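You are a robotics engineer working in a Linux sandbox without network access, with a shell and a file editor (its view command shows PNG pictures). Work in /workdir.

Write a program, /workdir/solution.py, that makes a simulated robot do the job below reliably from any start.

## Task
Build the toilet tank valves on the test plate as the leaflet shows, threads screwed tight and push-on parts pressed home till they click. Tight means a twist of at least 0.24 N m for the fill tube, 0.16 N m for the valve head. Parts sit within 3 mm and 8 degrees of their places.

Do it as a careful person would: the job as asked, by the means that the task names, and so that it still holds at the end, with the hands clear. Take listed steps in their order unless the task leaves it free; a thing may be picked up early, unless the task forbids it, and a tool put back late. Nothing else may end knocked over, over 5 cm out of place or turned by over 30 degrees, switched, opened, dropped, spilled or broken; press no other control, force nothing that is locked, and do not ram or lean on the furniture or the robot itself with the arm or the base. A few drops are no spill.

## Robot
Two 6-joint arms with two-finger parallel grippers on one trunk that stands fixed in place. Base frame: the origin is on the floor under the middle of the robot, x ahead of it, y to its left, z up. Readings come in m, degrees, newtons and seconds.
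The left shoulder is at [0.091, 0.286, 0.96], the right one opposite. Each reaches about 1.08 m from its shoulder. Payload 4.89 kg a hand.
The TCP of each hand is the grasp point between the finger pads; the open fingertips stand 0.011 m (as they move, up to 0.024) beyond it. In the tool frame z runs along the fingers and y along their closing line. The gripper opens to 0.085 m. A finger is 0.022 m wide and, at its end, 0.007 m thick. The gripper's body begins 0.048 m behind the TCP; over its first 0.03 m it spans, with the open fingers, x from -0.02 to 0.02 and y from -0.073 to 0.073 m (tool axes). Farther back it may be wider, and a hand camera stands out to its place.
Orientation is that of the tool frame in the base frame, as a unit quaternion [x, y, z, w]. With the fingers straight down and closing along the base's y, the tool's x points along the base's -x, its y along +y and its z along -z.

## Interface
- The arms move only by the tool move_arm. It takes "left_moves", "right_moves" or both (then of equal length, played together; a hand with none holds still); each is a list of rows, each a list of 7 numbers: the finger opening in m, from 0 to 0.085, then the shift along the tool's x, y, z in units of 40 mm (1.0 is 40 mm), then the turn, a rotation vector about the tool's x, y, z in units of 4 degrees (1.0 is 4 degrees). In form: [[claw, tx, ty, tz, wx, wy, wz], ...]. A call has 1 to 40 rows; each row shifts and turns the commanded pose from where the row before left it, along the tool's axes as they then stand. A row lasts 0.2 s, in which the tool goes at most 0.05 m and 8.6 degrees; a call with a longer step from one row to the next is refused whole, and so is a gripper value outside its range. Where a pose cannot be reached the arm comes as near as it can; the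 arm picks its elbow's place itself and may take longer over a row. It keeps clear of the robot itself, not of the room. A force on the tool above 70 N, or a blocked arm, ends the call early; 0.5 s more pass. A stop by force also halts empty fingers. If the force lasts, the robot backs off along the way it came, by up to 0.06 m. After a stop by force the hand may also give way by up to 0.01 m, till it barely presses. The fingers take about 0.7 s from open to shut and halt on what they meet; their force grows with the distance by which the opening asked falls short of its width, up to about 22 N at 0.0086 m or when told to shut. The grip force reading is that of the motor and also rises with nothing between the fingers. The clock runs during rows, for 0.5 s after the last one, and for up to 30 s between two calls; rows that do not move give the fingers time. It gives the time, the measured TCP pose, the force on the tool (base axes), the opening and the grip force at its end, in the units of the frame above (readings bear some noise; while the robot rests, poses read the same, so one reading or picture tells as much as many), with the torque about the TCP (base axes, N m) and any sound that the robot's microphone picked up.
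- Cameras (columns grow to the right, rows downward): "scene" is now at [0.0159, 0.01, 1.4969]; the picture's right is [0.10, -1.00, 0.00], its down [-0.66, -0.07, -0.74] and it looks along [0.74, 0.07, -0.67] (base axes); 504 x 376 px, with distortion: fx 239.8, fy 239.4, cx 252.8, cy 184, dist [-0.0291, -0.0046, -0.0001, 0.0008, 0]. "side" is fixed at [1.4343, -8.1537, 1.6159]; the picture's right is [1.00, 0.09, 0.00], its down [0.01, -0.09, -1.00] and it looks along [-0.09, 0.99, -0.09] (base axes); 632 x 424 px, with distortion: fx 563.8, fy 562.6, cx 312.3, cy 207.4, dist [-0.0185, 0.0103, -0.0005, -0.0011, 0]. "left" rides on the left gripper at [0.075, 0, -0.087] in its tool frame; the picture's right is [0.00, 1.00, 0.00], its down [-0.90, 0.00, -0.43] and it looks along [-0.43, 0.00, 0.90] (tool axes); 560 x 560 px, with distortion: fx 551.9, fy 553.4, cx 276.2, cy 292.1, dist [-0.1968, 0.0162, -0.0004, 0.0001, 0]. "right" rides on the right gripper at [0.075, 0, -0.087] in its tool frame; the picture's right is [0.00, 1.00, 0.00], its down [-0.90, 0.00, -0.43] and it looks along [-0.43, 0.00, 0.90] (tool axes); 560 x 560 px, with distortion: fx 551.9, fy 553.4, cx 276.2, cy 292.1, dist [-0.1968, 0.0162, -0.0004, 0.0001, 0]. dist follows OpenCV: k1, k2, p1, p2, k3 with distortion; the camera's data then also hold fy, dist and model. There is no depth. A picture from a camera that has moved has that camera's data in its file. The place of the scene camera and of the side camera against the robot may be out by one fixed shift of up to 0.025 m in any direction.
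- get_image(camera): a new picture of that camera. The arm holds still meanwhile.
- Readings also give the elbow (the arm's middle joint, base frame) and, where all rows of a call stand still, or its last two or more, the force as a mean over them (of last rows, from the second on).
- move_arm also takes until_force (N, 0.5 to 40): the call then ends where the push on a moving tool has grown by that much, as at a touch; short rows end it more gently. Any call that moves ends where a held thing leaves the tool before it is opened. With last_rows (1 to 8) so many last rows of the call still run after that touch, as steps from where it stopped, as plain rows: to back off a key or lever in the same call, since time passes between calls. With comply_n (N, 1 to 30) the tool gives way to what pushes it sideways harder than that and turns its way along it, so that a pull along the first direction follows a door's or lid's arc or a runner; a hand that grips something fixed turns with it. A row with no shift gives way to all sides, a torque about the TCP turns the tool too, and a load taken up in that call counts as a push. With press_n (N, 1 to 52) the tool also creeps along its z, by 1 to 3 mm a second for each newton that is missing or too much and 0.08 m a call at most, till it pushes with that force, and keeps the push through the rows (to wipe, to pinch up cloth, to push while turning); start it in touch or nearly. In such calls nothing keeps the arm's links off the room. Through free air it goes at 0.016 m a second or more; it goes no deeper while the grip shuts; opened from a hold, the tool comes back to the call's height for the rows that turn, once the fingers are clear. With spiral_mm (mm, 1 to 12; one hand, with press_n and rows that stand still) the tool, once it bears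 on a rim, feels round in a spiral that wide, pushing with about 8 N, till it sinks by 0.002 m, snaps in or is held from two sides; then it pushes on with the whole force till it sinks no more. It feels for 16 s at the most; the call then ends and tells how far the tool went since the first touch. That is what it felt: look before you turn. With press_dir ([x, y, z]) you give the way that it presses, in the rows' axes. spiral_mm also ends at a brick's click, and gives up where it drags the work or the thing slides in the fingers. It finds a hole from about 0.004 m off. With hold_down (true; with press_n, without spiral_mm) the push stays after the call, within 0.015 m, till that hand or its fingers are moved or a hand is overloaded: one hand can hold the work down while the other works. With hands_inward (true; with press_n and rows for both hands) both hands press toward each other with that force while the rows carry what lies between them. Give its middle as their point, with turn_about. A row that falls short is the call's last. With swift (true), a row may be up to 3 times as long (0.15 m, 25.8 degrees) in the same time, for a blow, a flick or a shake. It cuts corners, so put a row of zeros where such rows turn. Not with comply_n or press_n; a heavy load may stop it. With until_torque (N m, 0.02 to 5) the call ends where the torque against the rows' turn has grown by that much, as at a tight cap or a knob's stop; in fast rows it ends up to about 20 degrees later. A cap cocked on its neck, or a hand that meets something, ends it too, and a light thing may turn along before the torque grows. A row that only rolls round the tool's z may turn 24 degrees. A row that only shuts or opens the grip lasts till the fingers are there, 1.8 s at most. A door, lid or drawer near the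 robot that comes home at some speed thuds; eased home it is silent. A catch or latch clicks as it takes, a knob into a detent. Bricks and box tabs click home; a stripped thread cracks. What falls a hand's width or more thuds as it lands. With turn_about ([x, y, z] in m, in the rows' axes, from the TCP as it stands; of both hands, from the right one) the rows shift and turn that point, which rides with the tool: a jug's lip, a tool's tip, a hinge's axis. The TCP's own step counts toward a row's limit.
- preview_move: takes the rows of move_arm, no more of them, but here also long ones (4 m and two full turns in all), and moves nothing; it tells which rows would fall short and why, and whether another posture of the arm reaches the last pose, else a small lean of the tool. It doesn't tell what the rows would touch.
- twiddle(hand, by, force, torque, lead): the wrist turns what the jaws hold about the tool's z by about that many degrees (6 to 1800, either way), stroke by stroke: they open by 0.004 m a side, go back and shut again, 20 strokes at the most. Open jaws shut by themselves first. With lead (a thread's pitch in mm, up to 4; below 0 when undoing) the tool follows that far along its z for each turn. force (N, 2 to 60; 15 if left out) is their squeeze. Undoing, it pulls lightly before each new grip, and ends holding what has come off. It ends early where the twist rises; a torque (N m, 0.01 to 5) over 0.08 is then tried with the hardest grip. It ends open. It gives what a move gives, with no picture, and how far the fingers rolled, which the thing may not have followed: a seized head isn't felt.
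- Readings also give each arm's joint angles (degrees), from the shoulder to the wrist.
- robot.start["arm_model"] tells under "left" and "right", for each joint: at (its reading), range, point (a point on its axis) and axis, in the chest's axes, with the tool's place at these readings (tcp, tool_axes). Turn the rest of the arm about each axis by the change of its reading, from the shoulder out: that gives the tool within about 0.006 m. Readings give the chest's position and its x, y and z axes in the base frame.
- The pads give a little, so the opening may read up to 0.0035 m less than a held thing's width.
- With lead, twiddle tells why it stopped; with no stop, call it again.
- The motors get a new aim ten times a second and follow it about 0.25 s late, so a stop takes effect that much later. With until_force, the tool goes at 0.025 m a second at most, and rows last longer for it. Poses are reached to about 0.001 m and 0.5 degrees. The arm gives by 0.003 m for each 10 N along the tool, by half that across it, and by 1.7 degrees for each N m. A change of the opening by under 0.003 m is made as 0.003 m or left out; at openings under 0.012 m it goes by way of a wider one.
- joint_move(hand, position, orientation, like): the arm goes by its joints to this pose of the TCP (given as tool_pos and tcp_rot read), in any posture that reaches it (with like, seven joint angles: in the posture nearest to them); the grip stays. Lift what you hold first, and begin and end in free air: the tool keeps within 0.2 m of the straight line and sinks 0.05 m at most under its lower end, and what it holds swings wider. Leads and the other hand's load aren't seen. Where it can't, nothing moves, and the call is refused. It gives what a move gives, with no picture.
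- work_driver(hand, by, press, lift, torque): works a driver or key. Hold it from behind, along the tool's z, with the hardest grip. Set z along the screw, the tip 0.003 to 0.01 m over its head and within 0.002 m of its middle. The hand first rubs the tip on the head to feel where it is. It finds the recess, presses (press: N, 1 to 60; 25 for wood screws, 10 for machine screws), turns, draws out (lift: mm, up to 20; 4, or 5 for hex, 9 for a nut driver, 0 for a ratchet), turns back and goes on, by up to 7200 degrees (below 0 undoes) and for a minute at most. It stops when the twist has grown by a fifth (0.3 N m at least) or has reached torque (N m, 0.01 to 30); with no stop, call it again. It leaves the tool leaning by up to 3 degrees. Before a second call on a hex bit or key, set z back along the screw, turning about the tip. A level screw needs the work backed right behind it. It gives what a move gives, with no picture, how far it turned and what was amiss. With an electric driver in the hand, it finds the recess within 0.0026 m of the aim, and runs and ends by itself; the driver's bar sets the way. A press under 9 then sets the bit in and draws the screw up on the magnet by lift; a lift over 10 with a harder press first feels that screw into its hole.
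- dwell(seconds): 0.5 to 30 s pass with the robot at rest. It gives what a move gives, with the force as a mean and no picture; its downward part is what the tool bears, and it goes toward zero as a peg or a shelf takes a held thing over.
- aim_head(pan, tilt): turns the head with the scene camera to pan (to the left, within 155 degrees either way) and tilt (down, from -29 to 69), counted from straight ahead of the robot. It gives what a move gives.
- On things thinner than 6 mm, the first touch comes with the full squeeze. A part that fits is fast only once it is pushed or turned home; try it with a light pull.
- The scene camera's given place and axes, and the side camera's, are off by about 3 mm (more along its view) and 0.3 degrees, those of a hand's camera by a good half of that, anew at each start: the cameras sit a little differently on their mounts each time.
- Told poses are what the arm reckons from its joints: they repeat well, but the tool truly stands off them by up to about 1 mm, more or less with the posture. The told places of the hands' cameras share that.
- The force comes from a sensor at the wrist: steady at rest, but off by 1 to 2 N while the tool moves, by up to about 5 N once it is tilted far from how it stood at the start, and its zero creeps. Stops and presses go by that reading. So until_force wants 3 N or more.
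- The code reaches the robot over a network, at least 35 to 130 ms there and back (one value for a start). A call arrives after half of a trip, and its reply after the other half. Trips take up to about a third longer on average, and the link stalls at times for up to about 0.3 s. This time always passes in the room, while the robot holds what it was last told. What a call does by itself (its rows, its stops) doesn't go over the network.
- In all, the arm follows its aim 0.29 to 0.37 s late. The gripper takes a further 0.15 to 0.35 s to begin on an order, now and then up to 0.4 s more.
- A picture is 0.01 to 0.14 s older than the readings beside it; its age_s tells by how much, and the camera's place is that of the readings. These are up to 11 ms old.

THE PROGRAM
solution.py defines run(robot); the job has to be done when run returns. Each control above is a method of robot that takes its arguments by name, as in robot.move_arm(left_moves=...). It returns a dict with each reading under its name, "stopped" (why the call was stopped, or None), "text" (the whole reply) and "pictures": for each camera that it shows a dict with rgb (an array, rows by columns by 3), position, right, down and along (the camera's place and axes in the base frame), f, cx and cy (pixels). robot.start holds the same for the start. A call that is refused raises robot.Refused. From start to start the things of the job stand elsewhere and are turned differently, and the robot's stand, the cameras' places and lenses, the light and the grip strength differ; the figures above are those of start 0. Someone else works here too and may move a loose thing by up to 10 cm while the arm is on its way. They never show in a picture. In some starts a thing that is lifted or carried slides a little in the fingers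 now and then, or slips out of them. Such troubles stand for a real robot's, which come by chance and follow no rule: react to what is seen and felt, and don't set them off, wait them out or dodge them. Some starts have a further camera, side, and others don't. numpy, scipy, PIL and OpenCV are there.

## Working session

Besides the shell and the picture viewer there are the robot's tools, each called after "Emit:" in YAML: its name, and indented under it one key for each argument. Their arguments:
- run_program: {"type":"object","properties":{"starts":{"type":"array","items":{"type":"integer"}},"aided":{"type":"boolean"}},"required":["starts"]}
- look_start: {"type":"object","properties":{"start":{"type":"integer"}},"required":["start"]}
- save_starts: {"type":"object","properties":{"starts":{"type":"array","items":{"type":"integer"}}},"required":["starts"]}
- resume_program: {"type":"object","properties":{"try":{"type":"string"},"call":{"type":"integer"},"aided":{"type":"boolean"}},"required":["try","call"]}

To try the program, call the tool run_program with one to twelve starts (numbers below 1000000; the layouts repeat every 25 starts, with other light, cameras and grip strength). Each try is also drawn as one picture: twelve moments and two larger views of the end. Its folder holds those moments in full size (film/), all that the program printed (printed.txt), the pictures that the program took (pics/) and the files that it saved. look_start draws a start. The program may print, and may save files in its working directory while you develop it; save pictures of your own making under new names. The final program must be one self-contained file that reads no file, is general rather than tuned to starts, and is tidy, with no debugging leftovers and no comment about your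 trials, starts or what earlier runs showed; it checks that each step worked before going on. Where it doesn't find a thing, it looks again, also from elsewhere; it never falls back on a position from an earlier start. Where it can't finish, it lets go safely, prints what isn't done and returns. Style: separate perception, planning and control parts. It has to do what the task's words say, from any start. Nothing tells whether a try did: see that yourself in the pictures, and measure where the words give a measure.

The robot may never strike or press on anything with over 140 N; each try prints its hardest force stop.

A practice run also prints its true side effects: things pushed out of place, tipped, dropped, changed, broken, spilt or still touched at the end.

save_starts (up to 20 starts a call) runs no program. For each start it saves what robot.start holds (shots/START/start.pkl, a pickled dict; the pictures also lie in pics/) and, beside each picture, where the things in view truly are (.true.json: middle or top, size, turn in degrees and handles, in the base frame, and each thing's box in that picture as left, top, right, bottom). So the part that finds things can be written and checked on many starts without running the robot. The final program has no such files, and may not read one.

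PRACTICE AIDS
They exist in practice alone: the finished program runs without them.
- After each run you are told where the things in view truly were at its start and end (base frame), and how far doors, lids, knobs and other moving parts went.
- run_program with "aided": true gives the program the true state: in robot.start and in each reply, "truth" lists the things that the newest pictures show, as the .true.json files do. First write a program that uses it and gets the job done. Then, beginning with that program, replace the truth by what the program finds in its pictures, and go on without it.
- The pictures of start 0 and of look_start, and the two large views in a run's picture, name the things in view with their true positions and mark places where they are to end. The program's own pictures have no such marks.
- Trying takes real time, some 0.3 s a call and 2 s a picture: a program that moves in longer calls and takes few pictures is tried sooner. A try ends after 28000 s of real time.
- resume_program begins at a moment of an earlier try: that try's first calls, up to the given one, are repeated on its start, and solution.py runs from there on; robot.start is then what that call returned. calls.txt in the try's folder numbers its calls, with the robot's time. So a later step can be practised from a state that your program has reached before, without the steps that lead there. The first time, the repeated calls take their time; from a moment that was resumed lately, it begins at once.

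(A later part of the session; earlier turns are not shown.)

Emit:
run_program:
  starts: [214,40,84,238,239,240,241,242,243,244,245,246]

```text
start 214: the program ran to its end; ended at 744 s after 257 calls; force stops 0; side effects: none; picture: runs/043_start214/film.png
truly, at the start (base frame, m): shank gasket middle [0.664, -0.024, 0.745], turned 120.0 degrees; float cup middle [0.941, 0.086, 0.764], turned 157.0 degrees; valve seal middle [0.717, -0.123, 0.746], turned -124.0 degrees; flush seal middle [0.672, -0.336, 0.745], turned 130.0 degrees; flush canister middle [0.935, -0.412, 0.782], turned 81.0 degrees; fill tube middle [0.654, 0.179, 0.756], turned 101.0 degrees; valve head middle [0.776, 0.17, 0.753], turned 131.0 degrees; valve cap middle [0.781, 0.3, 0.751], turned 48.0 degrees; guide post middle [0.87, 0.25, 0.81], turned -90.0 degrees; stop knob middle [0.844, -0.302, 0.749], turned -31.0 degrees; overflow tube middle [0.87, 0.18, 0.808], turned -90.0 degrees
truly, at the end (base frame, m): shank gasket middle [0.819, 0.025, 0.771], turned 134.0 degrees; float cup middle [0.821, 0.025, 0.812], turned 104.0 degrees; valve seal middle [0.82, 0.025, 0.927], turned -113.0 degrees; flush seal middle [0.819, -0.085, 0.777], turned 160.0 degrees; flush canister middle [0.82, -0.085, 0.825], turned 99.0 degrees; fill tube middle [0.82, 0.025, 0.843], turned 147.0 degrees; valve head middle [0.82, 0.025, 0.912], turned 126.0 degrees; valve cap middle [0.82, 0.025, 0.928], turned 30.0 degrees; guide post middle [0.82, -0.085, 0.835], turned -108.0 degrees; stop knob middle [0.82, -0.085, 0.896], turned -17.0 degrees; overflow tube middle [0.87, 0.18, 0.808], turned -90.0 degrees; leaflet middle [1.145, -0.236, 0.873], turned -83.0 degrees
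#42 shank gasket: it is no longer where it was
#257 Traceback (most recent call last):
  File "solution.py", line 2200, in run
    try: _run(_S['r'])
         ~~~~^^^^^^^^^
  File "solution.py", line 2092, in run
    job.build()
    ~~~~~~~~~^^
  File "solution.py", line 2074, in build
    self.carry(part, world.poses[part].base if part in world.poses else near)
    ~~~~~~~~~~^^^^^^^^^^^^^^^^^^^^^^^^^^^^^^^^^^^^^^^^^^^^^^^^^^^^^^^^^^^^^^^
  File "solution.py", line 2054, in carry
    if part.clicks and not clicked and not self.sits(part, within=0.005):
                                           ~~~~~~~~~^^^^^^^^^^^^^^^^^^^^
  File "solution.py", line 2154, in g
    if before: before(*a,**k)
               ~~~~~~^^^^^^^^
TypeError: <lambda>() got an unexpected keyword argument 'within'

#257 END 744s

start 40: the program ran to its end; ended at 817 s after 272 calls; force stops 0; side effects: none; picture: runs/043_start40/film.png
truly, at the start (base frame, m): shank gasket middle [0.952, -0.063, 0.745], turned 63.0 degrees; float cup middle [0.678, 0.178, 0.764], turned -166.0 degrees; valve seal middle [0.933, 0.065, 0.746], turned -60.0 degrees; flush seal middle [0.706, -0.25, 0.745], turned -139.0 degrees; flush canister middle [0.915, -0.307, 0.782], turned -1.0 degrees; fill tube middle [0.716, 0.393, 0.756], turned -149.0 degrees; valve head middle [0.816, 0.41, 0.753], turned 4.0 degrees; valve cap middle [0.761, 0.262, 0.751], turned -6.0 degrees; guide post middle [0.87, 0.25, 0.81], turned -90.0 degrees; stop knob middle [0.781, -0.332, 0.749], turned 110.0 degrees; overflow tube middle [0.87, 0.18, 0.808], turned -90.0 degrees
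truly, at the end (base frame, m): shank gasket middle [0.82, 0.026, 0.771], turned 70.0 degrees; float cup middle [0.821, 0.025, 0.812], turned -178.0 degrees; flush seal middle [0.819, -0.086, 0.777], turned -122.0 degrees; flush canister middle [0.82, -0.085, 0.825], turned 11.0 degrees; fill tube middle [0.82, 0.025, 0.843], turned 54.0 degrees; valve head middle [0.82, 0.025, 0.912], turned -26.0 degrees; valve cap middle [0.82, 0.025, 0.928], turned -20.0 degrees; guide post middle [0.82, -0.085, 0.835], turned -108.0 degrees; stop knob middle [0.82, -0.085, 0.895], turned 130.0 degrees; overflow tube middle [0.82, -0.17, 0.832], turned -115.0 degrees
#272 END 817s

start 84: the program ran to its end; ended at 748 s after 255 calls; force stops 0; side effects: none; picture: runs/043_start84/film.png
truly, at the start (base frame, m): shank gasket middle [0.69, -0.221, 0.745], turned -127.0 degrees; float cup middle [0.699, 0.352, 0.764], turned -94.0 degrees; valve seal middle [0.689, -0.161, 0.746], turned -105.0 degrees; flush seal middle [0.692, -0.318, 0.745], turned -153.0 degrees; flush canister middle [0.932, -0.358, 0.782], turned 169.0 degrees; fill tube middle [0.688, -0.054, 0.756], turned -70.0 degrees; valve head middle [0.672, 0.067, 0.753], turned 14.0 degrees; valve cap middle [0.744, 0.271, 0.751], turned 78.0 degrees; guide post middle [0.87, 0.15, 0.81], turned -90.0 degrees; stop knob middle [0.772, -0.434, 0.749], turned 168.0 degrees; overflow tube middle [0.87, 0.08, 0.808], turned -90.0 degrees
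truly, at the end (base frame, m): shank gasket middle [0.82, -0.076, 0.771], turned -152.0 degrees; float cup middle [0.819, -0.075, 0.812], turned -125.0 degrees; valve seal middle [0.821, -0.075, 0.927], turned -100.0 degrees; flush seal middle [0.82, -0.186, 0.777], turned -128.0 degrees; flush canister middle [0.821, -0.185, 0.825], turned -179.0 degrees; fill tube middle [0.82, -0.075, 0.843], turned -171.0 degrees; valve head middle [0.82, -0.075, 0.912], turned 0.0 degrees; valve cap middle [0.82, -0.075, 0.928], turned 48.0 degrees; guide post middle [0.82, -0.185, 0.835], turned -120.0 degrees; stop knob middle [0.82, -0.185, 0.896], turned -174.0 degrees; overflow tube middle [0.87, 0.08, 0.808], turned -90.0 degrees; leaflet middle [1.137, -0.18, 0.873], turned -95.0 degrees
#255 Traceback (most recent call last):
  File "solution.py", line 2200, in run
    try: _run(_S['r'])
         ~~~~^^^^^^^^^
  File "solution.py", line 2092, in run
    job.build()
    ~~~~~~~~~^^
  File "solution.py", line 2074, in build
    self.carry(part, world.poses[part].base if part in world.poses else near)
    ~~~~~~~~~~^^^^^^^^^^^^^^^^^^^^^^^^^^^^^^^^^^^^^^^^^^^^^^^^^^^^^^^^^^^^^^^
  File "solution.py", line 2054, in carry
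    if part.clicks and not clicked and not self.sits(part, within=0.005):
                                           ~~~~~~~~~^^^^^^^^^^^^^^^^^^^^
  File "solution.py", line 2154, in g
    if before: before(*a,**k)
               ~~~~~~^^^^^^^^
TypeError: <lambda>() got an unexpected keyword argument 'within'

#255 END 748s

start 238: the program ran to its end; ended at 760 s after 274 calls; force stops 0; side effects: none; picture: runs/043_start238/film.png
truly, at the start (base frame, m): shank gasket middle [0.724, 0.045, 0.745], turned 51.0 degrees; float cup middle [0.647, -0.174, 0.764], turned -61.0 degrees; valve seal middle [0.992, -0.153, 0.746], turned 156.0 degrees; flush seal middle [0.668, -0.379, 0.745], turned -48.0 degrees; flush canister middle [0.856, -0.569, 0.782], turned -105.0 degrees; fill tube middle [0.658, -0.063, 0.756], turned 0.0 degrees; valve head middle [0.726, 0.288, 0.753], turned 70.0 degrees; valve cap middle [0.733, 0.143, 0.751], turned -128.0 degrees; guide post middle [0.87, 0.15, 0.81], turned -90.0 degrees; stop knob middle [0.721, -0.272, 0.749], turned -36.0 degrees; overflow tube middle [0.87, 0.08, 0.808], turned -90.0 degrees
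truly, at the end (base frame, m): shank gasket middle [0.82, -0.074, 0.771], turned 46.0 degrees; float cup middle [0.821, -0.075, 0.812], turned -55.0 degrees; flush seal middle [0.819, -0.186, 0.777], turned -18.0 degrees; flush canister middle [0.82, -0.184, 0.825], turned -84.0 degrees; fill tube middle [0.82, -0.075, 0.843], turned 178.0 degrees; valve head middle [0.82, -0.075, 0.912], turned 49.0 degrees; valve cap middle [0.82, -0.075, 0.928], turned -140.0 degrees; guide post middle [0.82, -0.185, 0.835], turned -120.0 degrees; stop knob middle [0.82, -0.185, 0.895], turned -30.0 degrees; overflow tube middle [0.82, -0.27, 0.832], turned -118.0 degrees
#274 END 760s

start 239: the program ran to its end; ended at 756 s after 250 calls; force stops 0; side effects: none; picture: runs/043_start239/film.png
truly, at the start (base frame, m): shank gasket middle [0.664, -0.024, 0.745], turned 120.0 degrees; float cup middle [0.941, 0.086, 0.764], turned 157.0 degrees; valve seal middle [0.717, -0.123, 0.746], turned -124.0 degrees; flush seal middle [0.672, -0.336, 0.745], turned 130.0 degrees; flush canister middle [0.935, -0.412, 0.782], turned 81.0 degrees; fill tube middle [0.654, 0.179, 0.756], turned 101.0 degrees; valve head middle [0.776, 0.17, 0.753], turned 131.0 degrees; valve cap middle [0.781, 0.3, 0.751], turned 48.0 degrees; guide post middle [0.87, 0.25, 0.81], turned -90.0 degrees; stop knob middle [0.844, -0.302, 0.749], turned -31.0 degrees; overflow tube middle [0.87, 0.18, 0.808], turned -90.0 degrees
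truly, at the end (base frame, m): shank gasket middle [0.819, 0.025, 0.771], turned 131.0 degrees; float cup middle [0.821, 0.025, 0.812], turned 106.0 degrees; flush seal middle [0.819, -0.085, 0.777], turned 154.0 degrees; flush canister middle [0.82, -0.085, 0.825], turned 98.0 degrees; fill tube middle [0.82, 0.025, 0.843], turned 146.0 degrees; valve head middle [0.82, 0.025, 0.912], turned 128.0 degrees; valve cap middle [0.82, 0.025, 0.928], turned 30.0 degrees; guide post middle [0.82, -0.085, 0.835], turned -108.0 degrees; stop knob middle [0.82, -0.085, 0.896], turned -16.0 degrees; overflow tube middle [0.87, 0.18, 0.808], turned -90.0 degrees; leaflet middle [1.145, -0.236, 0.873], turned -83.0 degrees
#250 Traceback (most recent call last):
  File "solution.py", line 2200, in run
    try: _run(_S['r'])
         ~~~~^^^^^^^^^
  File "solution.py", line 2092, in run
    job.build()
    ~~~~~~~~~^^
  File "solution.py", line 2074, in build
    self.carry(part, world.poses[part].base if part in world.poses else near)
    ~~~~~~~~~~^^^^^^^^^^^^^^^^^^^^^^^^^^^^^^^^^^^^^^^^^^^^^^^^^^^^^^^^^^^^^^^
  File "solution.py", line 2054, in carry
    if part.clicks and not clicked and not self.sits(part, within=0.005):
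                                           ~~~~~~~~~^^^^^^^^^^^^^^^^^^^^
  File "solution.py", line 2154, in g
    if before: before(*a,**k)
               ~~~~~~^^^^^^^^
TypeError: <lambda>() got an unexpected keyword argument 'within'

#250 END 756s

start 240: the program ran to its end; ended at 757 s after 270 calls; force stops 0; side effects: none; picture: runs/043_start240/film.png
truly, at the start (base frame, m): shank gasket middle [0.952, -0.063, 0.745], turned 63.0 degrees; float cup middle [0.678, 0.178, 0.764], turned -166.0 degrees; valve seal middle [0.933, 0.065, 0.746], turned -60.0 degrees; flush seal middle [0.706, -0.25, 0.745], turned -139.0 degrees; flush canister middle [0.915, -0.307, 0.782], turned -1.0 degrees; fill tube middle [0.716, 0.393, 0.756], turned -149.0 degrees; valve head middle [0.816, 0.41, 0.753], turned 4.0 degrees; valve cap middle [0.761, 0.262, 0.751], turned -6.0 degrees; guide post middle [0.87, 0.25, 0.81], turned -90.0 degrees; stop knob middle [0.781, -0.332, 0.749], turned 110.0 degrees; overflow tube middle [0.87, 0.18, 0.808], turned -90.0 degrees
truly, at the end (base frame, m): float cup middle [0.819, 0.025, 0.812], turned -175.0 degrees; flush seal middle [0.82, -0.086, 0.777], turned -122.0 degrees; flush canister middle [0.82, -0.085, 0.825], turned 11.0 degrees; fill tube middle [0.82, 0.025, 0.843], turned 53.0 degrees; valve head middle [0.82, 0.025, 0.912], turned -24.0 degrees; valve cap middle [0.82, 0.025, 0.928], turned -23.0 degrees; guide post middle [0.82, -0.085, 0.835], turned -108.0 degrees; stop knob middle [0.82, -0.085, 0.895], turned 128.0 degrees; overflow tube middle [0.82, -0.17, 0.832], turned -114.0 degrees
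#270 END 757s

start 241: the program ran to its end; ended at 769 s after 275 calls; force stops 0; side effects: none; picture: runs/043_start241/film.png
truly, at the start (base frame, m): shank gasket middle [0.783, 0.386, 0.745], turned 32.0 degrees; float cup middle [0.646, -0.06, 0.764], turned -164.0 degrees; valve seal middle [0.614, 0.007, 0.746], turned 45.0 degrees; flush seal middle [0.95, -0.368, 0.745], turned 88.0 degrees; flush canister middle [0.696, -0.203, 0.782], turned 66.0 degrees; fill tube middle [0.749, 0.136, 0.756], turned -169.0 degrees; valve head middle [0.769, 0.238, 0.753], turned -159.0 degrees; valve cap middle [0.678, 0.404, 0.751], turned -53.0 degrees; guide post middle [0.87, 0.2, 0.81], turned -90.0 degrees; stop knob middle [0.657, -0.305, 0.749], turned -108.0 degrees; overflow tube middle [0.87, 0.13, 0.808], turned -90.0 degrees
truly, at the end (base frame, m): float cup middle [0.821, -0.025, 0.812], turned -164.0 degrees; flush seal middle [0.819, -0.135, 0.777], turned 117.0 degrees; flush canister middle [0.82, -0.135, 0.825], turned 72.0 degrees; fill tube middle [0.82, -0.025, 0.843], turned -81.0 degrees; valve head middle [0.82, -0.025, 0.912], turned -172.0 degrees; valve cap middle [0.82, -0.025, 0.928], turned -88.0 degrees; guide post middle [0.82, -0.135, 0.835], turned -126.0 degrees; stop knob middle [0.82, -0.135, 0.895], turned -96.0 degrees; overflow tube middle [0.82, -0.22, 0.832], turned -120.0 degrees
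#275 END 769s

start 242: the program ran to its end; ended at 812 s after 283 calls; force stops 0; side effects: none; picture: runs/043_start242/film.png
truly, at the start (base frame, m): shank gasket middle [0.736, -0.159, 0.745], turned -157.0 degrees; float cup middle [0.674, 0.042, 0.764], turned -144.0 degrees; valve seal middle [0.683, 0.233, 0.746], turned 69.0 degrees; flush seal middle [0.831, -0.345, 0.745], turned 18.0 degrees; flush canister middle [0.93, -0.251, 0.782], turned 34.0 degrees; fill tube middle [0.861, 0.389, 0.756], turned 82.0 degrees; valve head middle [0.64, 0.375, 0.753], turned -95.0 degrees; valve cap middle [0.661, 0.132, 0.751], turned 33.0 degrees; guide post middle [0.87, 0.25, 0.81], turned -90.0 degrees; stop knob middle [0.635, -0.359, 0.749], turned 47.0 degrees; overflow tube middle [0.87, 0.18, 0.808], turned -90.0 degrees
truly, at the end (base frame, m): shank gasket middle [0.82, 0.024, 0.771], turned -138.0 degrees; float cup middle [0.819, 0.025, 0.812], turned -149.0 degrees; valve seal middle [0.82, 0.025, 0.927], turned 58.0 degrees; flush seal middle [0.821, -0.085, 0.777], turned 48.0 degrees; flush canister middle [0.82, -0.085, 0.825], turned 47.0 degrees; fill tube middle [0.82, 0.025, 0.843], turned 127.0 degrees; valve head middle [0.82, 0.025, 0.912], turned -130.0 degrees; valve cap middle [0.82, 0.025, 0.928], turned 27.0 degrees; guide post middle [0.82, -0.085, 0.835], turned -114.0 degrees; stop knob middle [0.82, -0.085, 0.895], turned 64.0 degrees; overflow tube middle [0.82, -0.17, 0.832], turned -114.0 degrees
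#215 flush canister: it is no longer where it was
#283 END 812s

start 243: the program ran to its end; ended at 836 s after 312 calls; force stops 0; side effects: none; picture: runs/043_start243/film.png
truly, at the start (base frame, m): shank gasket middle [0.759, 0.123, 0.745], turned -111.0 degrees; float cup middle [0.93, -0.089, 0.764], turned -18.0 degrees; valve seal middle [0.687, 0.117, 0.746], turned 145.0 degrees; flush seal middle [0.729, -0.455, 0.745], turned -5.0 degrees; flush canister middle [0.934, -0.204, 0.782], turned -27.0 degrees; fill tube middle [0.898, 0.005, 0.756], turned -97.0 degrees; valve head middle [0.761, 0.327, 0.753], turned 17.0 degrees; valve cap middle [0.688, -0.12, 0.751], turned 87.0 degrees; guide post middle [0.87, 0.15, 0.81], turned -90.0 degrees; stop knob middle [0.645, -0.255, 0.749], turned 159.0 degrees; overflow tube middle [0.87, 0.08, 0.808], turned -90.0 degrees
truly, at the end (base frame, m): shank gasket middle [0.819, -0.075, 0.771], turned -123.0 degrees; float cup middle [0.821, -0.076, 0.812], turned 30.0 degrees; flush seal middle [0.82, -0.185, 0.777], turned 31.0 degrees; flush canister middle [0.82, -0.185, 0.825], turned -27.0 degrees; fill tube middle [0.82, -0.075, 0.843], turned 155.0 degrees; valve head middle [0.82, -0.075, 0.912], turned -7.0 degrees; valve cap middle [0.82, -0.075, 0.928], turned 93.0 degrees; guide post middle [0.82, -0.185, 0.835], turned -120.0 degrees; stop knob middle [0.82, -0.185, 0.895], turned 166.0 degrees
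#161 valve seal: it left the fingers
#312 END 836s

start 244: the program ran to its end; ended at 923 s after 335 calls; force stops 0; side effects: none; picture: runs/043_start244/film.png
truly, at the start (base frame, m): shank gasket middle [0.655, -0.097, 0.745], turned 4.0 degrees; float cup middle [0.655, 0.055, 0.764], turned -75.0 degrees; valve seal middle [0.926, -0.054, 0.746], turned 93.0 degrees; flush seal middle [0.662, -0.271, 0.745], turned -17.0 degrees; flush canister middle [0.994, -0.19, 0.782], turned -140.0 degrees; fill tube middle [0.915, 0.255, 0.76], turned -44.0 degrees; valve head middle [0.711, 0.292, 0.753], turned 165.0 degrees; valve cap middle [0.765, 0.137, 0.751], turned -107.0 degrees; guide post middle [0.87, 0.2, 0.81], turned -90.0 degrees; stop knob middle [0.8, -0.338, 0.749], turned -112.0 degrees; overflow tube middle [0.87, 0.13, 0.808], turned -90.0 degrees
truly, at the end (base frame, m): shank gasket middle [0.819, -0.025, 0.771], turned -19.0 degrees; float cup middle [0.82, -0.025, 0.812], turned -100.0 degrees; valve seal middle [0.82, -0.026, 0.927], turned 87.0 degrees; flush seal middle [0.82, -0.136, 0.777], turned 7.0 degrees; flush canister middle [0.82, -0.135, 0.825], turned -134.0 degrees; fill tube middle [0.82, -0.025, 0.843], turned 61.0 degrees; valve head middle [0.82, -0.025, 0.912], turned 143.0 degrees; valve cap middle [0.82, -0.025, 0.928], turned -118.0 degrees; guide post middle [0.82, -0.135, 0.835], turned -124.0 degrees; stop knob middle [0.82, -0.135, 0.895], turned -94.0 degrees; overflow tube middle [0.82, -0.22, 0.832], turned -109.0 degrees
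#109 float cup: it is no longer where it was
#291 overflow tube: it left the fingers
#308 overflow tube: it left the fingers
#335 END 923s

start 245: the program ran to its end; ended at 836 s after 289 calls; force stops 0; side effects: none; picture: runs/043_start245/film.png
truly, at the start (base frame, m): shank gasket middle [0.692, -0.184, 0.745], turned 121.0 degrees; float cup middle [0.775, 0.25, 0.764], turned -41.0 degrees; valve seal middle [0.646, 0.103, 0.746], turned 11.0 degrees; flush seal middle [0.71, -0.012, 0.745], turned -52.0 degrees; flush canister middle [0.641, -0.53, 0.782], turned 74.0 degrees; fill tube middle [0.959, 0.069, 0.756], turned -57.0 degrees; valve head middle [0.74, 0.139, 0.753], turned 153.0 degrees; valve cap middle [0.806, 0.345, 0.751], turned 83.0 degrees; guide post middle [0.87, 0.2, 0.81], turned -90.0 degrees; stop knob middle [0.822, -0.485, 0.749], turned 150.0 degrees; overflow tube middle [0.87, 0.13, 0.808], turned -90.0 degrees
truly, at the end (base frame, m): shank gasket middle [0.82, -0.025, 0.771], turned 128.0 degrees; float cup middle [0.82, -0.024, 0.812], turned -63.0 degrees; flush seal middle [0.82, -0.134, 0.777], turned -58.0 degrees; flush canister middle [0.82, -0.134, 0.825], turned 110.0 degrees; fill tube middle [0.82, -0.025, 0.843], turned 132.0 degrees; valve head middle [0.82, -0.025, 0.912], turned 145.0 degrees; valve cap middle [0.82, -0.025, 0.928], turned 54.0 degrees; guide post middle [0.82, -0.135, 0.835], turned -126.0 degrees; stop knob middle [0.82, -0.135, 0.895], turned 175.0 degrees; overflow tube middle [0.82, -0.22, 0.832], turned -120.0 degrees
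#289 END 836s

start 246: the program ran to its end; ended at 926 s after 331 calls; force stops 0; side effects: none; picture: runs/043_start246/film.png
truly, at the start (base frame, m): shank gasket middle [0.765, 0.043, 0.745], turned -76.0 degrees; float cup middle [0.673, 0.25, 0.764], turned 10.0 degrees; valve seal middle [0.869, 0.39, 0.746], turned 42.0 degrees; flush seal middle [0.772, -0.327, 0.745], turned 135.0 degrees; flush canister middle [1.018, -0.361, 0.782], turned 112.0 degrees; fill tube middle [0.865, 0.113, 0.756], turned -7.0 degrees; valve head middle [0.804, 0.29, 0.753], turned -29.0 degrees; valve cap middle [0.639, -0.076, 0.751], turned -57.0 degrees; guide post middle [0.92, 0.25, 0.81], turned -90.0 degrees; stop knob middle [0.711, -0.086, 0.749], turned -130.0 degrees; overflow tube middle [0.92, 0.18, 0.808], turned -90.0 degrees
truly, at the end (base frame, m): shank gasket middle [0.869, 0.025, 0.771], turned -82.0 degrees; float cup middle [0.87, 0.026, 0.812], turned -6.0 degrees; flush seal middle [0.869, -0.085, 0.777], turned 160.0 degrees; flush canister middle [0.87, -0.085, 0.825], turned 131.0 degrees; fill tube middle [0.87, 0.025, 0.843], turned 118.0 degrees; valve head middle [0.87, 0.025, 0.912], turned -60.0 degrees; valve cap middle [0.87, 0.025, 0.928], turned -51.0 degrees; guide post middle [0.87, -0.085, 0.835], turned -84.0 degrees; stop knob middle [0.87, -0.085, 0.895], turned -136.0 degrees; overflow tube middle [0.87, -0.17, 0.832], turned -126.0 degrees
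#47 shank gasket: it left the fingers
#83 fill tube: it does not come away
#158 valve head: it is no longer where it was
#331 END 926s
```

```bash
cd /workdir; cat tools/trace.py | head -80; python tools/sum.py '043*' | cut -c1-220; grep -n -i "valve seal\|overflow" runs/043_start243/log.txt | cut -c1-200 | head -60
```

```text
# ---- dev tracing
import builtins as _b, traceback as _tb, sys as _sys
np.set_printoptions(suppress=True,linewidth=250,precision=1)
_LOG=open('log.txt','w'); _S={}
def log(*a): _b.print(*a,file=_LOG,flush=True)
def print(*a):
    log(*a)
    if not str(a[0]).startswith('  #'): _b.print('#%d'%_S['r'].n,*a)
def _terr(part,pose):
    t=_S['r'].now.get(part.name)
    if t is None or pose is None: return ''
    return 'err %s tilt %s'%((pose.at(part.height/2)-t['centre'])*1e3,t['tilt'])
def _wrap(obj,name,before=None,after=None):
    d=globals() if obj is None else None
    f=d[name] if d else getattr(obj,name)
    def g(*a,**k):
        if before: before(*a,**k)
        r=f(*a,**k)
        if after: after(r,*a,**k)
        return r
    if d: d[name]=g
    else: setattr(obj,name,g)
def _tag(t): _S['r'].tag=t
_wrap(Job,'find_fixture',lambda j:_tag('search'))
_wrap(Job,'calibrate',lambda j,s:_tag('plate'),lambda r,j,s:_tag('survey'))
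_wrap(None,'find_plate',None,lambda r,v:log('find_plate %.2f'%r[1],None if r[0] is None else r[0].origin*1e3))
_wrap(None,'calibrate',None,lambda r,*a:log('calibrate %.2f'%r[2],r[0].origin*1e3,'%.2f'%heading_of(r[0].axes[:,0]),r[1].origin*1e3))
def _chart(r,vs,w):
    log('chart leaflet',w.leaflet and w.plate.inner(w.leaflet.origin)*1e3,'rack',w.rack is not None)
    for p in LEAFLET_ORDER:
        t=_S['r'].truth.get(p.name)
        if p not in w.poses: print('CHART missing',p.name)
        elif t and np.linalg.norm(w.poses[p].at(p.height/2)-t['centre'])>0.008: print('CHART wrong',p.name)
_wrap(None,'chart',None,_chart)
_wrap(Job,'find',lambda j,p,n:(_tag('close '+p.name),log('== find',p.name,'#%d'%_S['r'].n)),lambda r,j,p,n:log(' found',len(r),'views score %.2f'%refine(p,j.world.poses[p],r,others(j.world,p)).score,j.world.plate.inner(j.world.poses[p].base)*1e3,j.world.poses[p].axis*100,_terr(p,j.world.poses[p])))
_wrap(Job,'take',lambda j,p,t,v:(_tag('hover '+p.name),log(' take',t.side,'tilt %d h %.0f x %.0f d %.0f'%(t.grasp.tilt,t.grasp.height*1e3,t.grasp.across*1e3,t.grasp.depth*1e3),'open %.0f'%(t.opening*1e3),'spot',t.spot and (j.world.plate.inner(t.spot.base)*1e3,t.spot.axis*100),'cost %.1f'%t.cost)))
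_wrap(Job,'check_hold',lambda j,h:_tag(('over ' if _S.get('ins') else 'lifted ')+h.part.name))
_wrap(Job,'bring',lambda j,h,*a:_S.update(ins=1),lambda *a:_S.update(ins=0))
_wrap(Job,'insert',None,lambda r,j,h:log(' inserted',(h.tool.carry(h.hold).base-j.world.place_of(h.part).base)*1e3))
_wrap(Job,"free_hand",lambda j:_S.update(ins=0))
_wrap(None,'locate',None,lambda r,p,g,vs,w:log(' locate %.2f'%r.score,len(vs),r.pose and (w.plate.inner(r.pose.base)*1e3,r.pose.axis*100),_terr(p,r.pose)))
_wrap(None,'held_pose',None,lambda r,p,h,v:log(' held %.2f'%r.score,'moved',(r.pose.base-h.base)*1e3,'%.1f'%angle_between(r.pose.axis,h.axis),_terr(p,v.tool.carry(r.pose))))
_wrap(Job,'sits',lambda j,p:_tag('fitted '+p.name))
_wrap(Job,'push_home',lambda j,p:print('PUSH from top',p.name))
_wrap(None,'seated_pose',None,lambda r,p,vs,w:log(' seated %.2f'%r.score,None if r.pose is None else (r.pose.base-w.place_of(p).base)*1e3,_terr(p,r.pose)))
def _press(h,f,rows=5,**k):
    if 'spiral_mm' in k:
        w=h.planner.world; log('SPIRAL',h.part.name,(h.tool.carry(h.hold).base-w.place_of(h.part).base)*1e3)
_wrap(Hand,'press',_press)
def _notice0(v,w): _S['n']=dict(w.poses)
def _notice1(r,v,w):
    for p in w.poses:
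        if w.poses.get(p) is not _S['n'].get(p): (print if p.apart(w.poses[p],_S['n'][p])>0.008 else log)('NOTICE',p.name,w.plate.inner(w.poses[p].base)*1e3,_S['n'].get(p) and w.plate.inner(_S['n'][p].base)*1e3,_terr(p,w.poses[p]))
_wrap(None,'notice',_notice0,_notice1)
def _find0(j,p,g): _S['k']=j.world.poses.get(p)
def _find1(r,j,p,g):
    k=_S['k']
    if k is not None and j.attempts[p]==1 and p.apart(k,j.world.poses[p])>0.004: print('SHIFTED',p.name,'%.0f'%(p.apart(k,j.world.poses[p])*1e3))
_wrap(Job,'find',_find0,_find1)
_run=run
def run(robot):
    _S['r']=Spy(robot,True)
    try: _run(_S['r'])
    except Exception: print(_tb.format_exc()[-900:])
    print('END %.0fs'%_S['r'].last['time'])
def _eased(r,pl,p,t,tool):
    d=np.linalg.norm(r.origin-tool.origin)
    if d>1e-5: log('EASED',p.name,'%.1f'%(d*1e3),[round(float(pl.room(t.side,x.origin[None],x.axes[None],t.opening,('bench',*pl.close_by(p,pl.world.poses[p])))[1][0])*1e3,1) for x in (tool,r)])
_wrap(Planner,'eased',None,_eased)
043_start214 ['snaps 2']
043_start239 ['snaps 2']
043_start244 ['overflow tube281 heard: thud', 'overflow tube310 seated 0.06  0.   0.1 -0.6']
043_start246 ['shank gasket49 seated 0.05  0.2  0.  10.2']
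043_start84 ['snaps 2']
87:== find valve seal #152
94:valve seal: it left the fingers
95:== find valve seal #163
183:== find overflow tube #291
```

View /workdir/runs/043_start243/film.png

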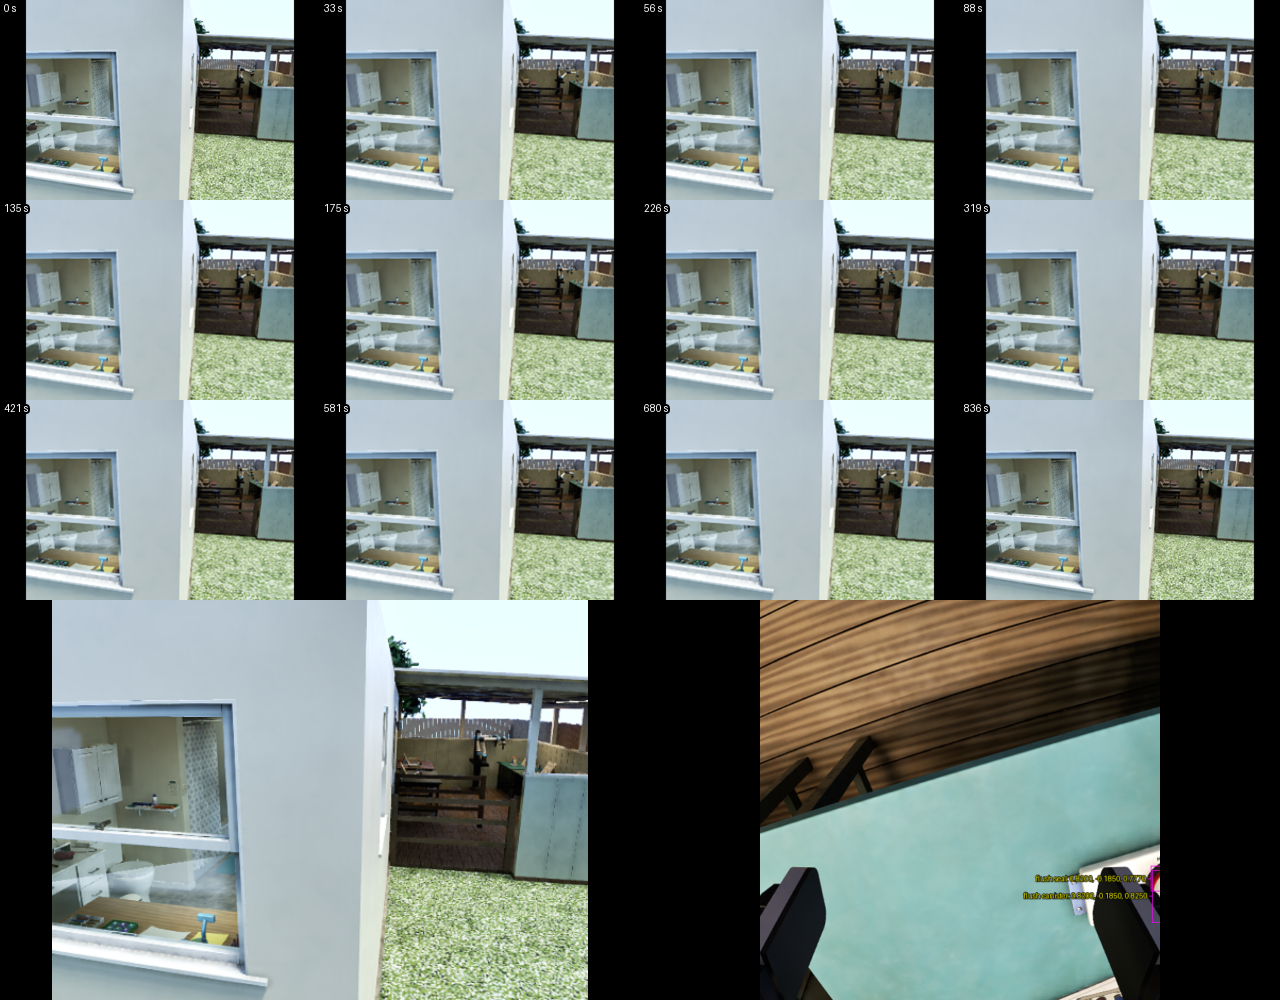

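```bash
cd /workdir; sed -n '87,112p;183,200p' runs/043_start243/log.txt | cut -c1-200; echo ---244; sed -n '/find overflow/,$p' runs/043_start244/log.txt | cut -c1-200; echo ---246; sed -n '/find shank/,/find float/p' runs/043_start246/log.txt | cut -c1-200; cat tools/fin.py; python tools/fin.py 420 043_start243 043_start244 043_start246
```

```text
== find valve seal #152
 locate 0.96 1 (array([-133.4,  286.7,  -26. ]), array([ -0.,  -0., 100.])) 
 found 1 views score 0.96 [-133.4  286.7  -26. ] [ -0.  -0. 100.] 
 take right tilt 0 h 4 x 0 d 0 open 40 spot None cost 0.0
  #156 561s r 5 {'until_force': 8} [0.687, 0.1161, 0.7915] F [0.0, 0.1, -0.4] Tz 0.01 w 0.0395 0.1  
  #159 564s r 6 {'until_force': 6} [0.6865, 0.1161, 0.7668] F [0.5, 0.1, -0.2] Tz -0.01 w 0.0395 0.1  
  #161 568s r 7 {'until_force': 12} [0.6862, 0.1164, 0.7973] F [0.1, -0.3, -0.8] Tz -0.02 w 0.0156 0.1 row 7 (right hand): the held thing left the tool 
valve seal: it left the fingers
== find valve seal #163
 locate 0.94 1 (array([-133.6,  286.6,  -26. ]), array([ -0.,  -0., 100.])) 
 locate 0.94 2 (array([-133.7,  286.6,  -26. ]), array([ -0.,  -0., 100.])) 
 found 2 views score 0.93 [-133.7  286.6  -26. ] [ -0.  -0. 100.] 
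 take right tilt 0 h 4 x 0 d 0 open 40 spot None cost 0.0
  #171 590s r 5 {'until_force': 8} [0.6865, 0.1163, 0.7911] F [-0.2, -0.2, 0.3] Tz 0.0 w 0.0401 0.0  
  #174 592s r 6 {'until_force': 6} [0.6861, 0.1155, 0.7658] F [-0.7, 0.2, -0.6] Tz 0.01 w 0.0401 0.0  
  #176 597s r 7 {'until_force': 12} [0.686, 0.1152, 0.7964] F [-0.4, 0.0, -0.4] Tz -0.01 w 0.0228 24.4  
 held 0.98 moved [-0.2  0.  -0.1] 0.0 
  #179 603s r 1 {'until_force': 8} [0.8193, -0.0756, 0.962] F [-0.3, -0.2, -0.4] Tz 0.02 w 0.0228 24.4  
 held 0.87 moved [0.1 0.  0.1] 0.0 
  #182 606s r 15 {'until_force': 4} [0.8194, -0.0755, 0.9487] F [-0.7, 0.8, 0.1] Tz 0.01 w 0.0228 24.7 row 7 (right hand): FORCE 
 inserted [0.  0.3 1.9]
 seated 0.86 [-0.2  0.2 -0.6] 
== find valve cap #186
 locate 1.00 1 (array([-132.1,   50. ,  -26. ]), array([  0.,   0., 100.])) 
 found 1 views score 1.00 [-132.1   50.   -26. ] [  0.   0. 100.] 
 take right tilt 0 h 2 x 0 d 0 open 62 spot None cost 0.0
== find overflow tube #291
 locate 0.99 1 (array([ 49.7, 249.9, -18. ]), array([ -0.,  -0., 100.])) 
 found 1 views score 0.99 [ 49.7 249.9 -18. ] [ -0.  -0. 100.] 
 take right tilt 20 h 105 x 0 d 12 open 43 spot None cost 0.3
  #297 810s r 9 {'until_force': 6} [0.8655, 0.0772, 0.8631] F [0.4, -1.8, -0.8] Tz 0.08 w 0.0428 0.1  
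  #299 813s r 7 {'until_force': 12} [0.8656, 0.0769, 0.8931] F [0.2, -2.1, -1.9] Tz 0.07 w 0.0272 40.9  
 held 0.91 moved [-0.   0.   0.2] 0.1 
  #302 820s r 1 {'until_force': 8} [0.8151, -0.2705, 0.9135] F [0.3, -2.2, 0.0] Tz 0.12 w 0.0272 41.0  
 held 0.80 moved [-0. -0.  0.] 0.0 
  #305 824s r 15 {'until_force': 4} [0.8152, -0.2707, 0.8884] F [0.8, -2.1, 0.4] Tz 0.12 w 0.0272 40.5 row 12 (right hand): FORCE 
 inserted [-0.1 -0.1  1. ]
  #306 825s r 5 {'press_n': 15} [0.8154, -0.2704, 0.888] F [-0.9, -2.6, 14.3] Tz 0.12 w 0.0272 40.4  
  #307 827s r 5 {'press_n': 21} [0.8145, -0.2705, 0.8872] F [-2.4, -2.7, 21.5] Tz 0.13 w 0.0272 40.8  ['heard: snap']
 seated 0.95 [-0.1 -0.1 -0.6] 
END 836s
---244
== find overflow tube #281
 locate 0.97 1 (array([ 50. , 249.9, -18. ]), array([  0.,  -0., 100.])) 
 found 1 views score 0.97 [ 50.  249.9 -18. ] [  0.  -0. 100.] 
 take right tilt 20 h 105 x 0 d 12 open 43 spot None cost 0.4
  #287 829s r 9 {'until_force': 6} [0.8671, 0.1276, 0.863] F [-0.8, 0.7, 0.7] Tz -0.05 w 0.0429 0.1  
  #289 833s r 7 {'until_force': 12} [0.867, 0.1278, 0.8928] F [-0.5, 0.9, 0.0] Tz -0.08 w 0.0276 42.7  
 held 0.87 moved [ 0.  -0.1 -0.1] 0.1 
  #291 837s r 21  [0.9339, -0.0545, 0.9202] F [-1.3, 1.2, 0.2] Tz -0.1 w 0.0 31.5 row 11 (right hand): the held thing left the tool ['heard: thud']
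overflow tube: it left the fingers
== find overflow tube #293
 locate 0.95 1 (array([ 90.7, 131.2, -26. ]), array([  0.,   0., 100.])) 
 locate 0.87 2 (array([ 91., 131., -26.]), array([ -0.,   0., 100.])) 
 found 2 views score 0.88 [ 91. 131. -26.] [ -0.   0. 100.] 
 take right tilt 20 h 105 x 0 d 12 open 43 spot None cost 0.4
  #301 859s r 4 {'until_force': 8} [0.9093, 0.0079, 0.8991] F [-1.2, 0.6, 0.8] Tz -0.07 w 0.0429 0.1  
  #304 864s r 10 {'until_force': 6} [0.9093, 0.0073, 0.8551] F [-1.2, 1.0, 0.7] Tz -0.07 w 0.0429 0.1  
  #306 867s r 7 {'until_force': 12} [0.9094, 0.0072, 0.8848] F [-1.4, 0.8, -0.3] Tz -0.1 w 0.0273 43.1  
 held 0.85 moved [-0.1  0.  -0.1] 0.1 
  #308 870s r 16  [0.9491, -0.109, 0.907] F [-1.1, 1.2, -0.1] Tz -0.09 w 0.0 34.1 row 8 (right hand): the held thing left the tool 
overflow tube: it left the fingers
== find overflow tube #310
 seated 0.06 [ 0.   0.1 -0.6] 
 locate 0.93 1 (array([134.1,  70.3, -26. ]), array([ -0.,  -0., 100.])) 
 locate 0.96 2 (array([134.3,  70.2, -26. ]), array([ -0.,  -0., 100.])) 
 found 2 views score 0.96 [134.3  70.2 -26. ] [ -0.  -0. 100.] 
 take right tilt 20 h 105 x 0 d 12 open 43 spot None cost 0.3
  #320 894s r 9 {'until_force': 6} [0.9506, -0.0516, 0.8553] F [-0.7, 0.4, 0.7] Tz -0.03 w 0.0432 0.1  
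  #322 898s r 7 {'until_force': 12} [0.9508, -0.0517, 0.8854] F [-1.1, 0.8, -1.1] Tz -0.08 w 0.0273 42.8  
 held 0.80 moved [ 0.   0.  -0.1] 0.1 
  #325 903s r 1 {'until_force': 8} [0.8157, -0.2207, 0.9131] F [-1.2, 0.7, -0.2] Tz -0.06 w 0.0273 42.6  
 held 0.65 moved [ 0.  -0.1 -0.2] 0.1 
  #328 909s r 15 {'until_force': 4} [0.8161, -0.2209, 0.8884] F [-0.8, 0.6, 1.4] Tz -0.05 w 0.0273 42.7 row 13 (right hand): FORCE 
 inserted [ 0.5 -0.2  1.4]
  #329 911s r 5 {'press_n': 15} [0.816, -0.2208, 0.8882] F [-2.9, 0.0, 14.4] Tz -0.05 w 0.0273 43.4  
  #330 913s r 5 {'press_n': 21} [0.8158, -0.2203, 0.8875] F [-3.6, -0.2, 21.3] Tz -0.01 w 0.0273 43.1  ['heard: snap']
 seated 0.84 [-0.3 -0.1 -0.2] 
END 923s
---246
== find shank gasket #35
 locate 0.99 1 (array([-105.3,  112.6,  -26. ]), array([  0.,  -0., 100.])) 
 found 1 views score 0.99 [-105.3  112.6  -26. ] [  0.  -0. 100.] 
 take left tilt 0 h 2 x 0 d 0 open 57 spot None cost 0.1
  #40 134s l 5 {'until_force': 8} [0.7661, 0.0421, 0.7911] F [-0.1, 0.0, 0.6] Tz 0.02 w 0.0572 0.0  
  #43 137s l 6 {'until_force': 6} [0.7661, 0.0412, 0.7648] F [0.2, -0.1, 0.6] Tz 0.02 w 0.0572 0.1  
  #45 141s l 7 {'until_force': 12} [0.7657, 0.0413, 0.7949] F [0.0, 0.0, -0.3] Tz -0.02 w 0.0375 11.6  
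 held 0.60 moved [-0.4  0.  -0.2] 0.0 
  #47 143s l 8  [0.8142, 0.032, 0.8498] F [0.1, 0.2, 0.5] Tz 0.0 w 0.034 0.0 row 5 (left hand): the held thing left the tool 
shank gasket: it left the fingers
== find shank gasket #49
 seated 0.05 [ 0.2  0.  10.2] 
 locate 0.99 1 (array([-100.1,  111.3,  -26. ]), array([  0.,   0., 100.])) 
 locate 0.99 2 (array([-100.1,  111.4,  -26. ]), array([  0.,   0., 100.])) 
 found 2 views score 0.99 [-100.1  111.4  -26. ] [  0.   0. 100.] 
 take left tilt 0 h 2 x 0 d 0 open 57 spot None cost 0.1
  #57 167s l 5 {'until_force': 8} [0.7705, 0.041, 0.7901] F [0.6, 0.1, 0.8] Tz 0.02 w 0.0567 0.1  
  #60 170s l 6 {'until_force': 6} [0.7705, 0.04, 0.7647] F [-0.1, -0.2, 0.5] Tz 0.01 w 0.0567 0.0  
  #62 174s l 7 {'until_force': 12} [0.7707, 0.04, 0.7943] F [0.2, 0.1, -0.6] Tz -0.01 w 0.0373 12.0  
 held 0.57 moved [-0.2 -0.  -0.1] 0.0 
  #65 178s l 2 {'until_force': 8} [0.8708, 0.0251, 0.8306] F [-0.1, 0.0, 0.8] Tz 0.02 w 0.0373 12.0  
 held 0.69 moved [ 0.1 -0.   0.1] 0.1 
  #68 182s l 18 {'until_force': 4} [0.8708, 0.0239, 0.819] F [-0.2, 0.3, 0.7] Tz 0.0 w 0.0373 11.8 row 7 (left hand): FORCE 
SPIRAL shank gasket [ 0.4 -0.8 28. ]
  #69 187s l 5 {'press_n': 8, 'spiral_mm': 5} [0.8702, 0.0238, 0.7902] F [0.0, 0.1, 1.4] Tz 0.02 w 0.0413 23.6 row 5 (left hand): it sank and bears again, or is held from two sides ['the left tool wen
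  #70 188s l 4 {'until_force': 4} [0.8702, 0.0238, 0.7902] F [0.0, 0.4, 1.4] Tz 0.02 w 0.0413 23.4 row 3 (left hand): FORCE 
 inserted [-0.2 -0.7 -0.8]
 seated 0.78 [ 0.2 -0.1 -1.1] 
== find fill tube #74
 locate 0.86 1 (array([-71.9, 191.2,  -6.9]), array([ 99.1, -12.4,  -4.9])) 
 found 1 views score 0.86 [-71.9 191.2  -6.9] [ 99.1 -12.4  -4.9] 
 take left tilt 100 h 35 x 0 d 6 open 43 spot (array([-139.9,  227.4,   -7.5]), array([ -0. , -99.9,  -3.9])) cost 2.8
  #78 212s l 3 {'until_force': 8} [0.8312, 0.1164, 0.8175] F [-0.3, 0.3, 0.6] Tz 0.01 w 0.0429 0.0  
  #81 215s l 9 {'until_force': 6} [0.8303, 0.1155, 0.7761] F [-0.1, -0.3, 0.8] Tz 0.02 w 0.0429 0.2  
  #83 218s l 7 {'until_force': 12} [0.8307, 0.1153, 0.7955] F [-1.2, -0.2, 7.0] Tz 0.0 w 0.0 27.6 row 5 (left hand): FORCE 
fill tube: it does not come away
== find fill tube #85
 locate 0.87 1 (array([-71.3, 200.5,  -5.1]), array([ 98.8, -14.4,  -6. ])) 
 locate 0.84 2 (array([-71. , 200.4,  -6.6]), array([ 98.8, -14.3,  -5.3])) 
 found 2 views score 0.84 [-71.  200.4  -6.6] [ 98.8 -14.3  -5.3] 
 take left tilt 100 h 35 x 0 d 6 open 43 spot (array([-139.9,  227.4,   -7.5]), array([ -0. , -99.9,  -3.9])) cost 2.6
  #91 251s l 3 {'until_force': 8} [0.8324, 0.1264, 0.8182] F [-0.2, -0.2, 0.2] Tz 0.03 w 0.0432 0.0  
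  #94 255s l 9 {'until_force': 6} [0.8324, 0.1262, 0.7764] F [-0.1, 0.1, 0.5] Tz 0.0 w 0.0432 0.1  
  #96 259s l 7 {'until_force': 12} [0.832, 0.1263, 0.8063] F [-0.5, -0.1, -1.0] Tz -0.01 w 0.0267 34.2  
 held 0.72 moved [0.  0.  0.3] 0.2 
  #99 265s l 1 {'until_force': 8} [0.7308, 0.1238, 0.8008] F [0.1, 0.0, 0.1] Tz -0.01 w 0.0265 33.8  
 held 0.55 moved [-0.1  0.1  4.9] 0.0 
  #101 271s l 12 {'until_force': 4} [0.73, 0.125, 0.7766] F [0.2, 0.2, -0.4] Tz -0.01 w 0.0265 33.5 row 12 (left hand): FORCE 
== find fill tube #103
 locate 0.81 1 (array([-140.9,  229. ,   -5.5]), array([  1.1, -99.8,  -6. ])) 
 locate 0.76 2 (array([-140.2,  229.2,   -7.3]), array([  0.5, -99.9,  -4.5])) 
 found 2 views score 0.76 [-140.2  229.2   -7.3] [  0.5 -99.9  -4.5] 
 take left tilt 40 h 100 x 0 d 6 open 43 spot None cost 0.8
  #109 293s l 3 {'until_force': 8} [0.7318, 0.045, 0.8168] F [-0.9, 0.4, 0.7] Tz -0.03 w 0.0432 0.1  
  #112 297s l 11 {'until_force': 6} [0.7303, 0.0444, 0.7656] F [-0.9, 0.4, 0.9] Tz -0.03 w 0.0432 0.2  
  #114 301s l 7 {'until_force': 12} [0.7309, 0.0442, 0.7954] F [-1.2, 0.3, -0.5] Tz -0.09 w 0.0267 33.4  
 held 0.88 moved [0.1 0.1 0. ] 0.0 
  #117 310s l 2 {'until_force': 8} [0.8609, 0.0278, 0.9197] F [-1.6, 0.7, -0.3] Tz 0.01 w 0.0267 33.7  
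 held 0.78 moved [-1.4 -0.1  0.3] 0.4 
  #120 313s l 15 {'until_force': 4} [0.8595, 0.0279, 0.908] F [-1.7, 0.7, 0.3] Tz -0.01 w 0.0267 34.4 row 7 (left hand): FORCE 
SPIRAL fill tube [ 0.4 -0.2 18.1]
  #121 331s l 5 {'press_n': 8, 'spiral_mm': 5} [0.8581, 0.0278, 0.8956] F [-2.0, 6.6, 7.7] Tz 0.09 w 0.0267 33.8  ['the left tool went since the first touch: [-0.0003, 0.0, -0.0002]']
  #122 332s l 4 {'until_force': 4} [0.858, 0.0279, 0.8956] F [-1.0, 0.5, 1.2] Tz 0.05 w 0.0267 34.5 row 3 (left hand): FORCE 
 inserted [ 0.5 -0.8  5.9]
  #126 342s l 4 {'until_force': 8} [0.8709, 0.0246, 0.9014] F [0.1, 0.3, 0.5] Tz -0.01 w 0.0432 0.0  
  #128 395s l 0 {'by': 720, 'force': 20, 'torque': 0.36, 'lead': 2} [0.8697, 0.0244, 0.8978] F [-0.4, -0.2, 0.0] Tz -0.01 w 0.0397 0.1  ['fingers rolled: 720.0', 'strokes: 6']
  #129 435s l 0 {'by': 720, 'force': 20, 'torque': 0.36, 'lead': 2} [0.8701, 0.0245, 0.8957] F [0.0, 0.0, -0.2] Tz -0.02 w 0.0405 0.0 the twist at the wrist rose to the torque asked for ['fingers roll
 seated 0.75 [-0.6 -0.1 -0.4] 
== find float cup #132
import sys,glob,json,cv2,numpy as np
# for final builds: the last hand pictures that show the whole fill valve (found by the float's blue and the cap's orange)
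ims=[]; n=int(sys.argv[1])
for r in sys.argv[2:]:
    fs=[f for f in sorted(glob.glob('/workdir/runs/%s/pics/*.png'%r)) if 'left' in f or 'right' in f]
    pick=[]
    for f in fs[::-1]:
        im=cv2.imread(f); h=cv2.cvtColor(im,cv2.COLOR_BGR2HSV)
        blue=((h[...,0]>104)&(h[...,0]<118)&(h[...,1]>120)&(h[...,2]>50)).sum()
        orange=((h[...,0]>7)&(h[...,0]<20)&(h[...,1]>190)&(h[...,2]>110)).sum()
        if blue>2500 and orange>2500: pick=[f]; break
    for f in pick+fs[-1:]:
        ims.append(cv2.putText(cv2.resize(cv2.imread(f)[::-1,::-1].copy(),(n,n),interpolation=cv2.INTER_AREA),r[4:]+' '+f.split('/')[-1][:3],(5,20),0,0.6,(0,0,255),2))
while len(ims)%4: ims.append(ims[0]*0)
cv2.imwrite('/workdir/tmp/m.png',np.vstack([np.hstack(ims[i:i+4]) for i in range(0,len(ims),4)]))
```

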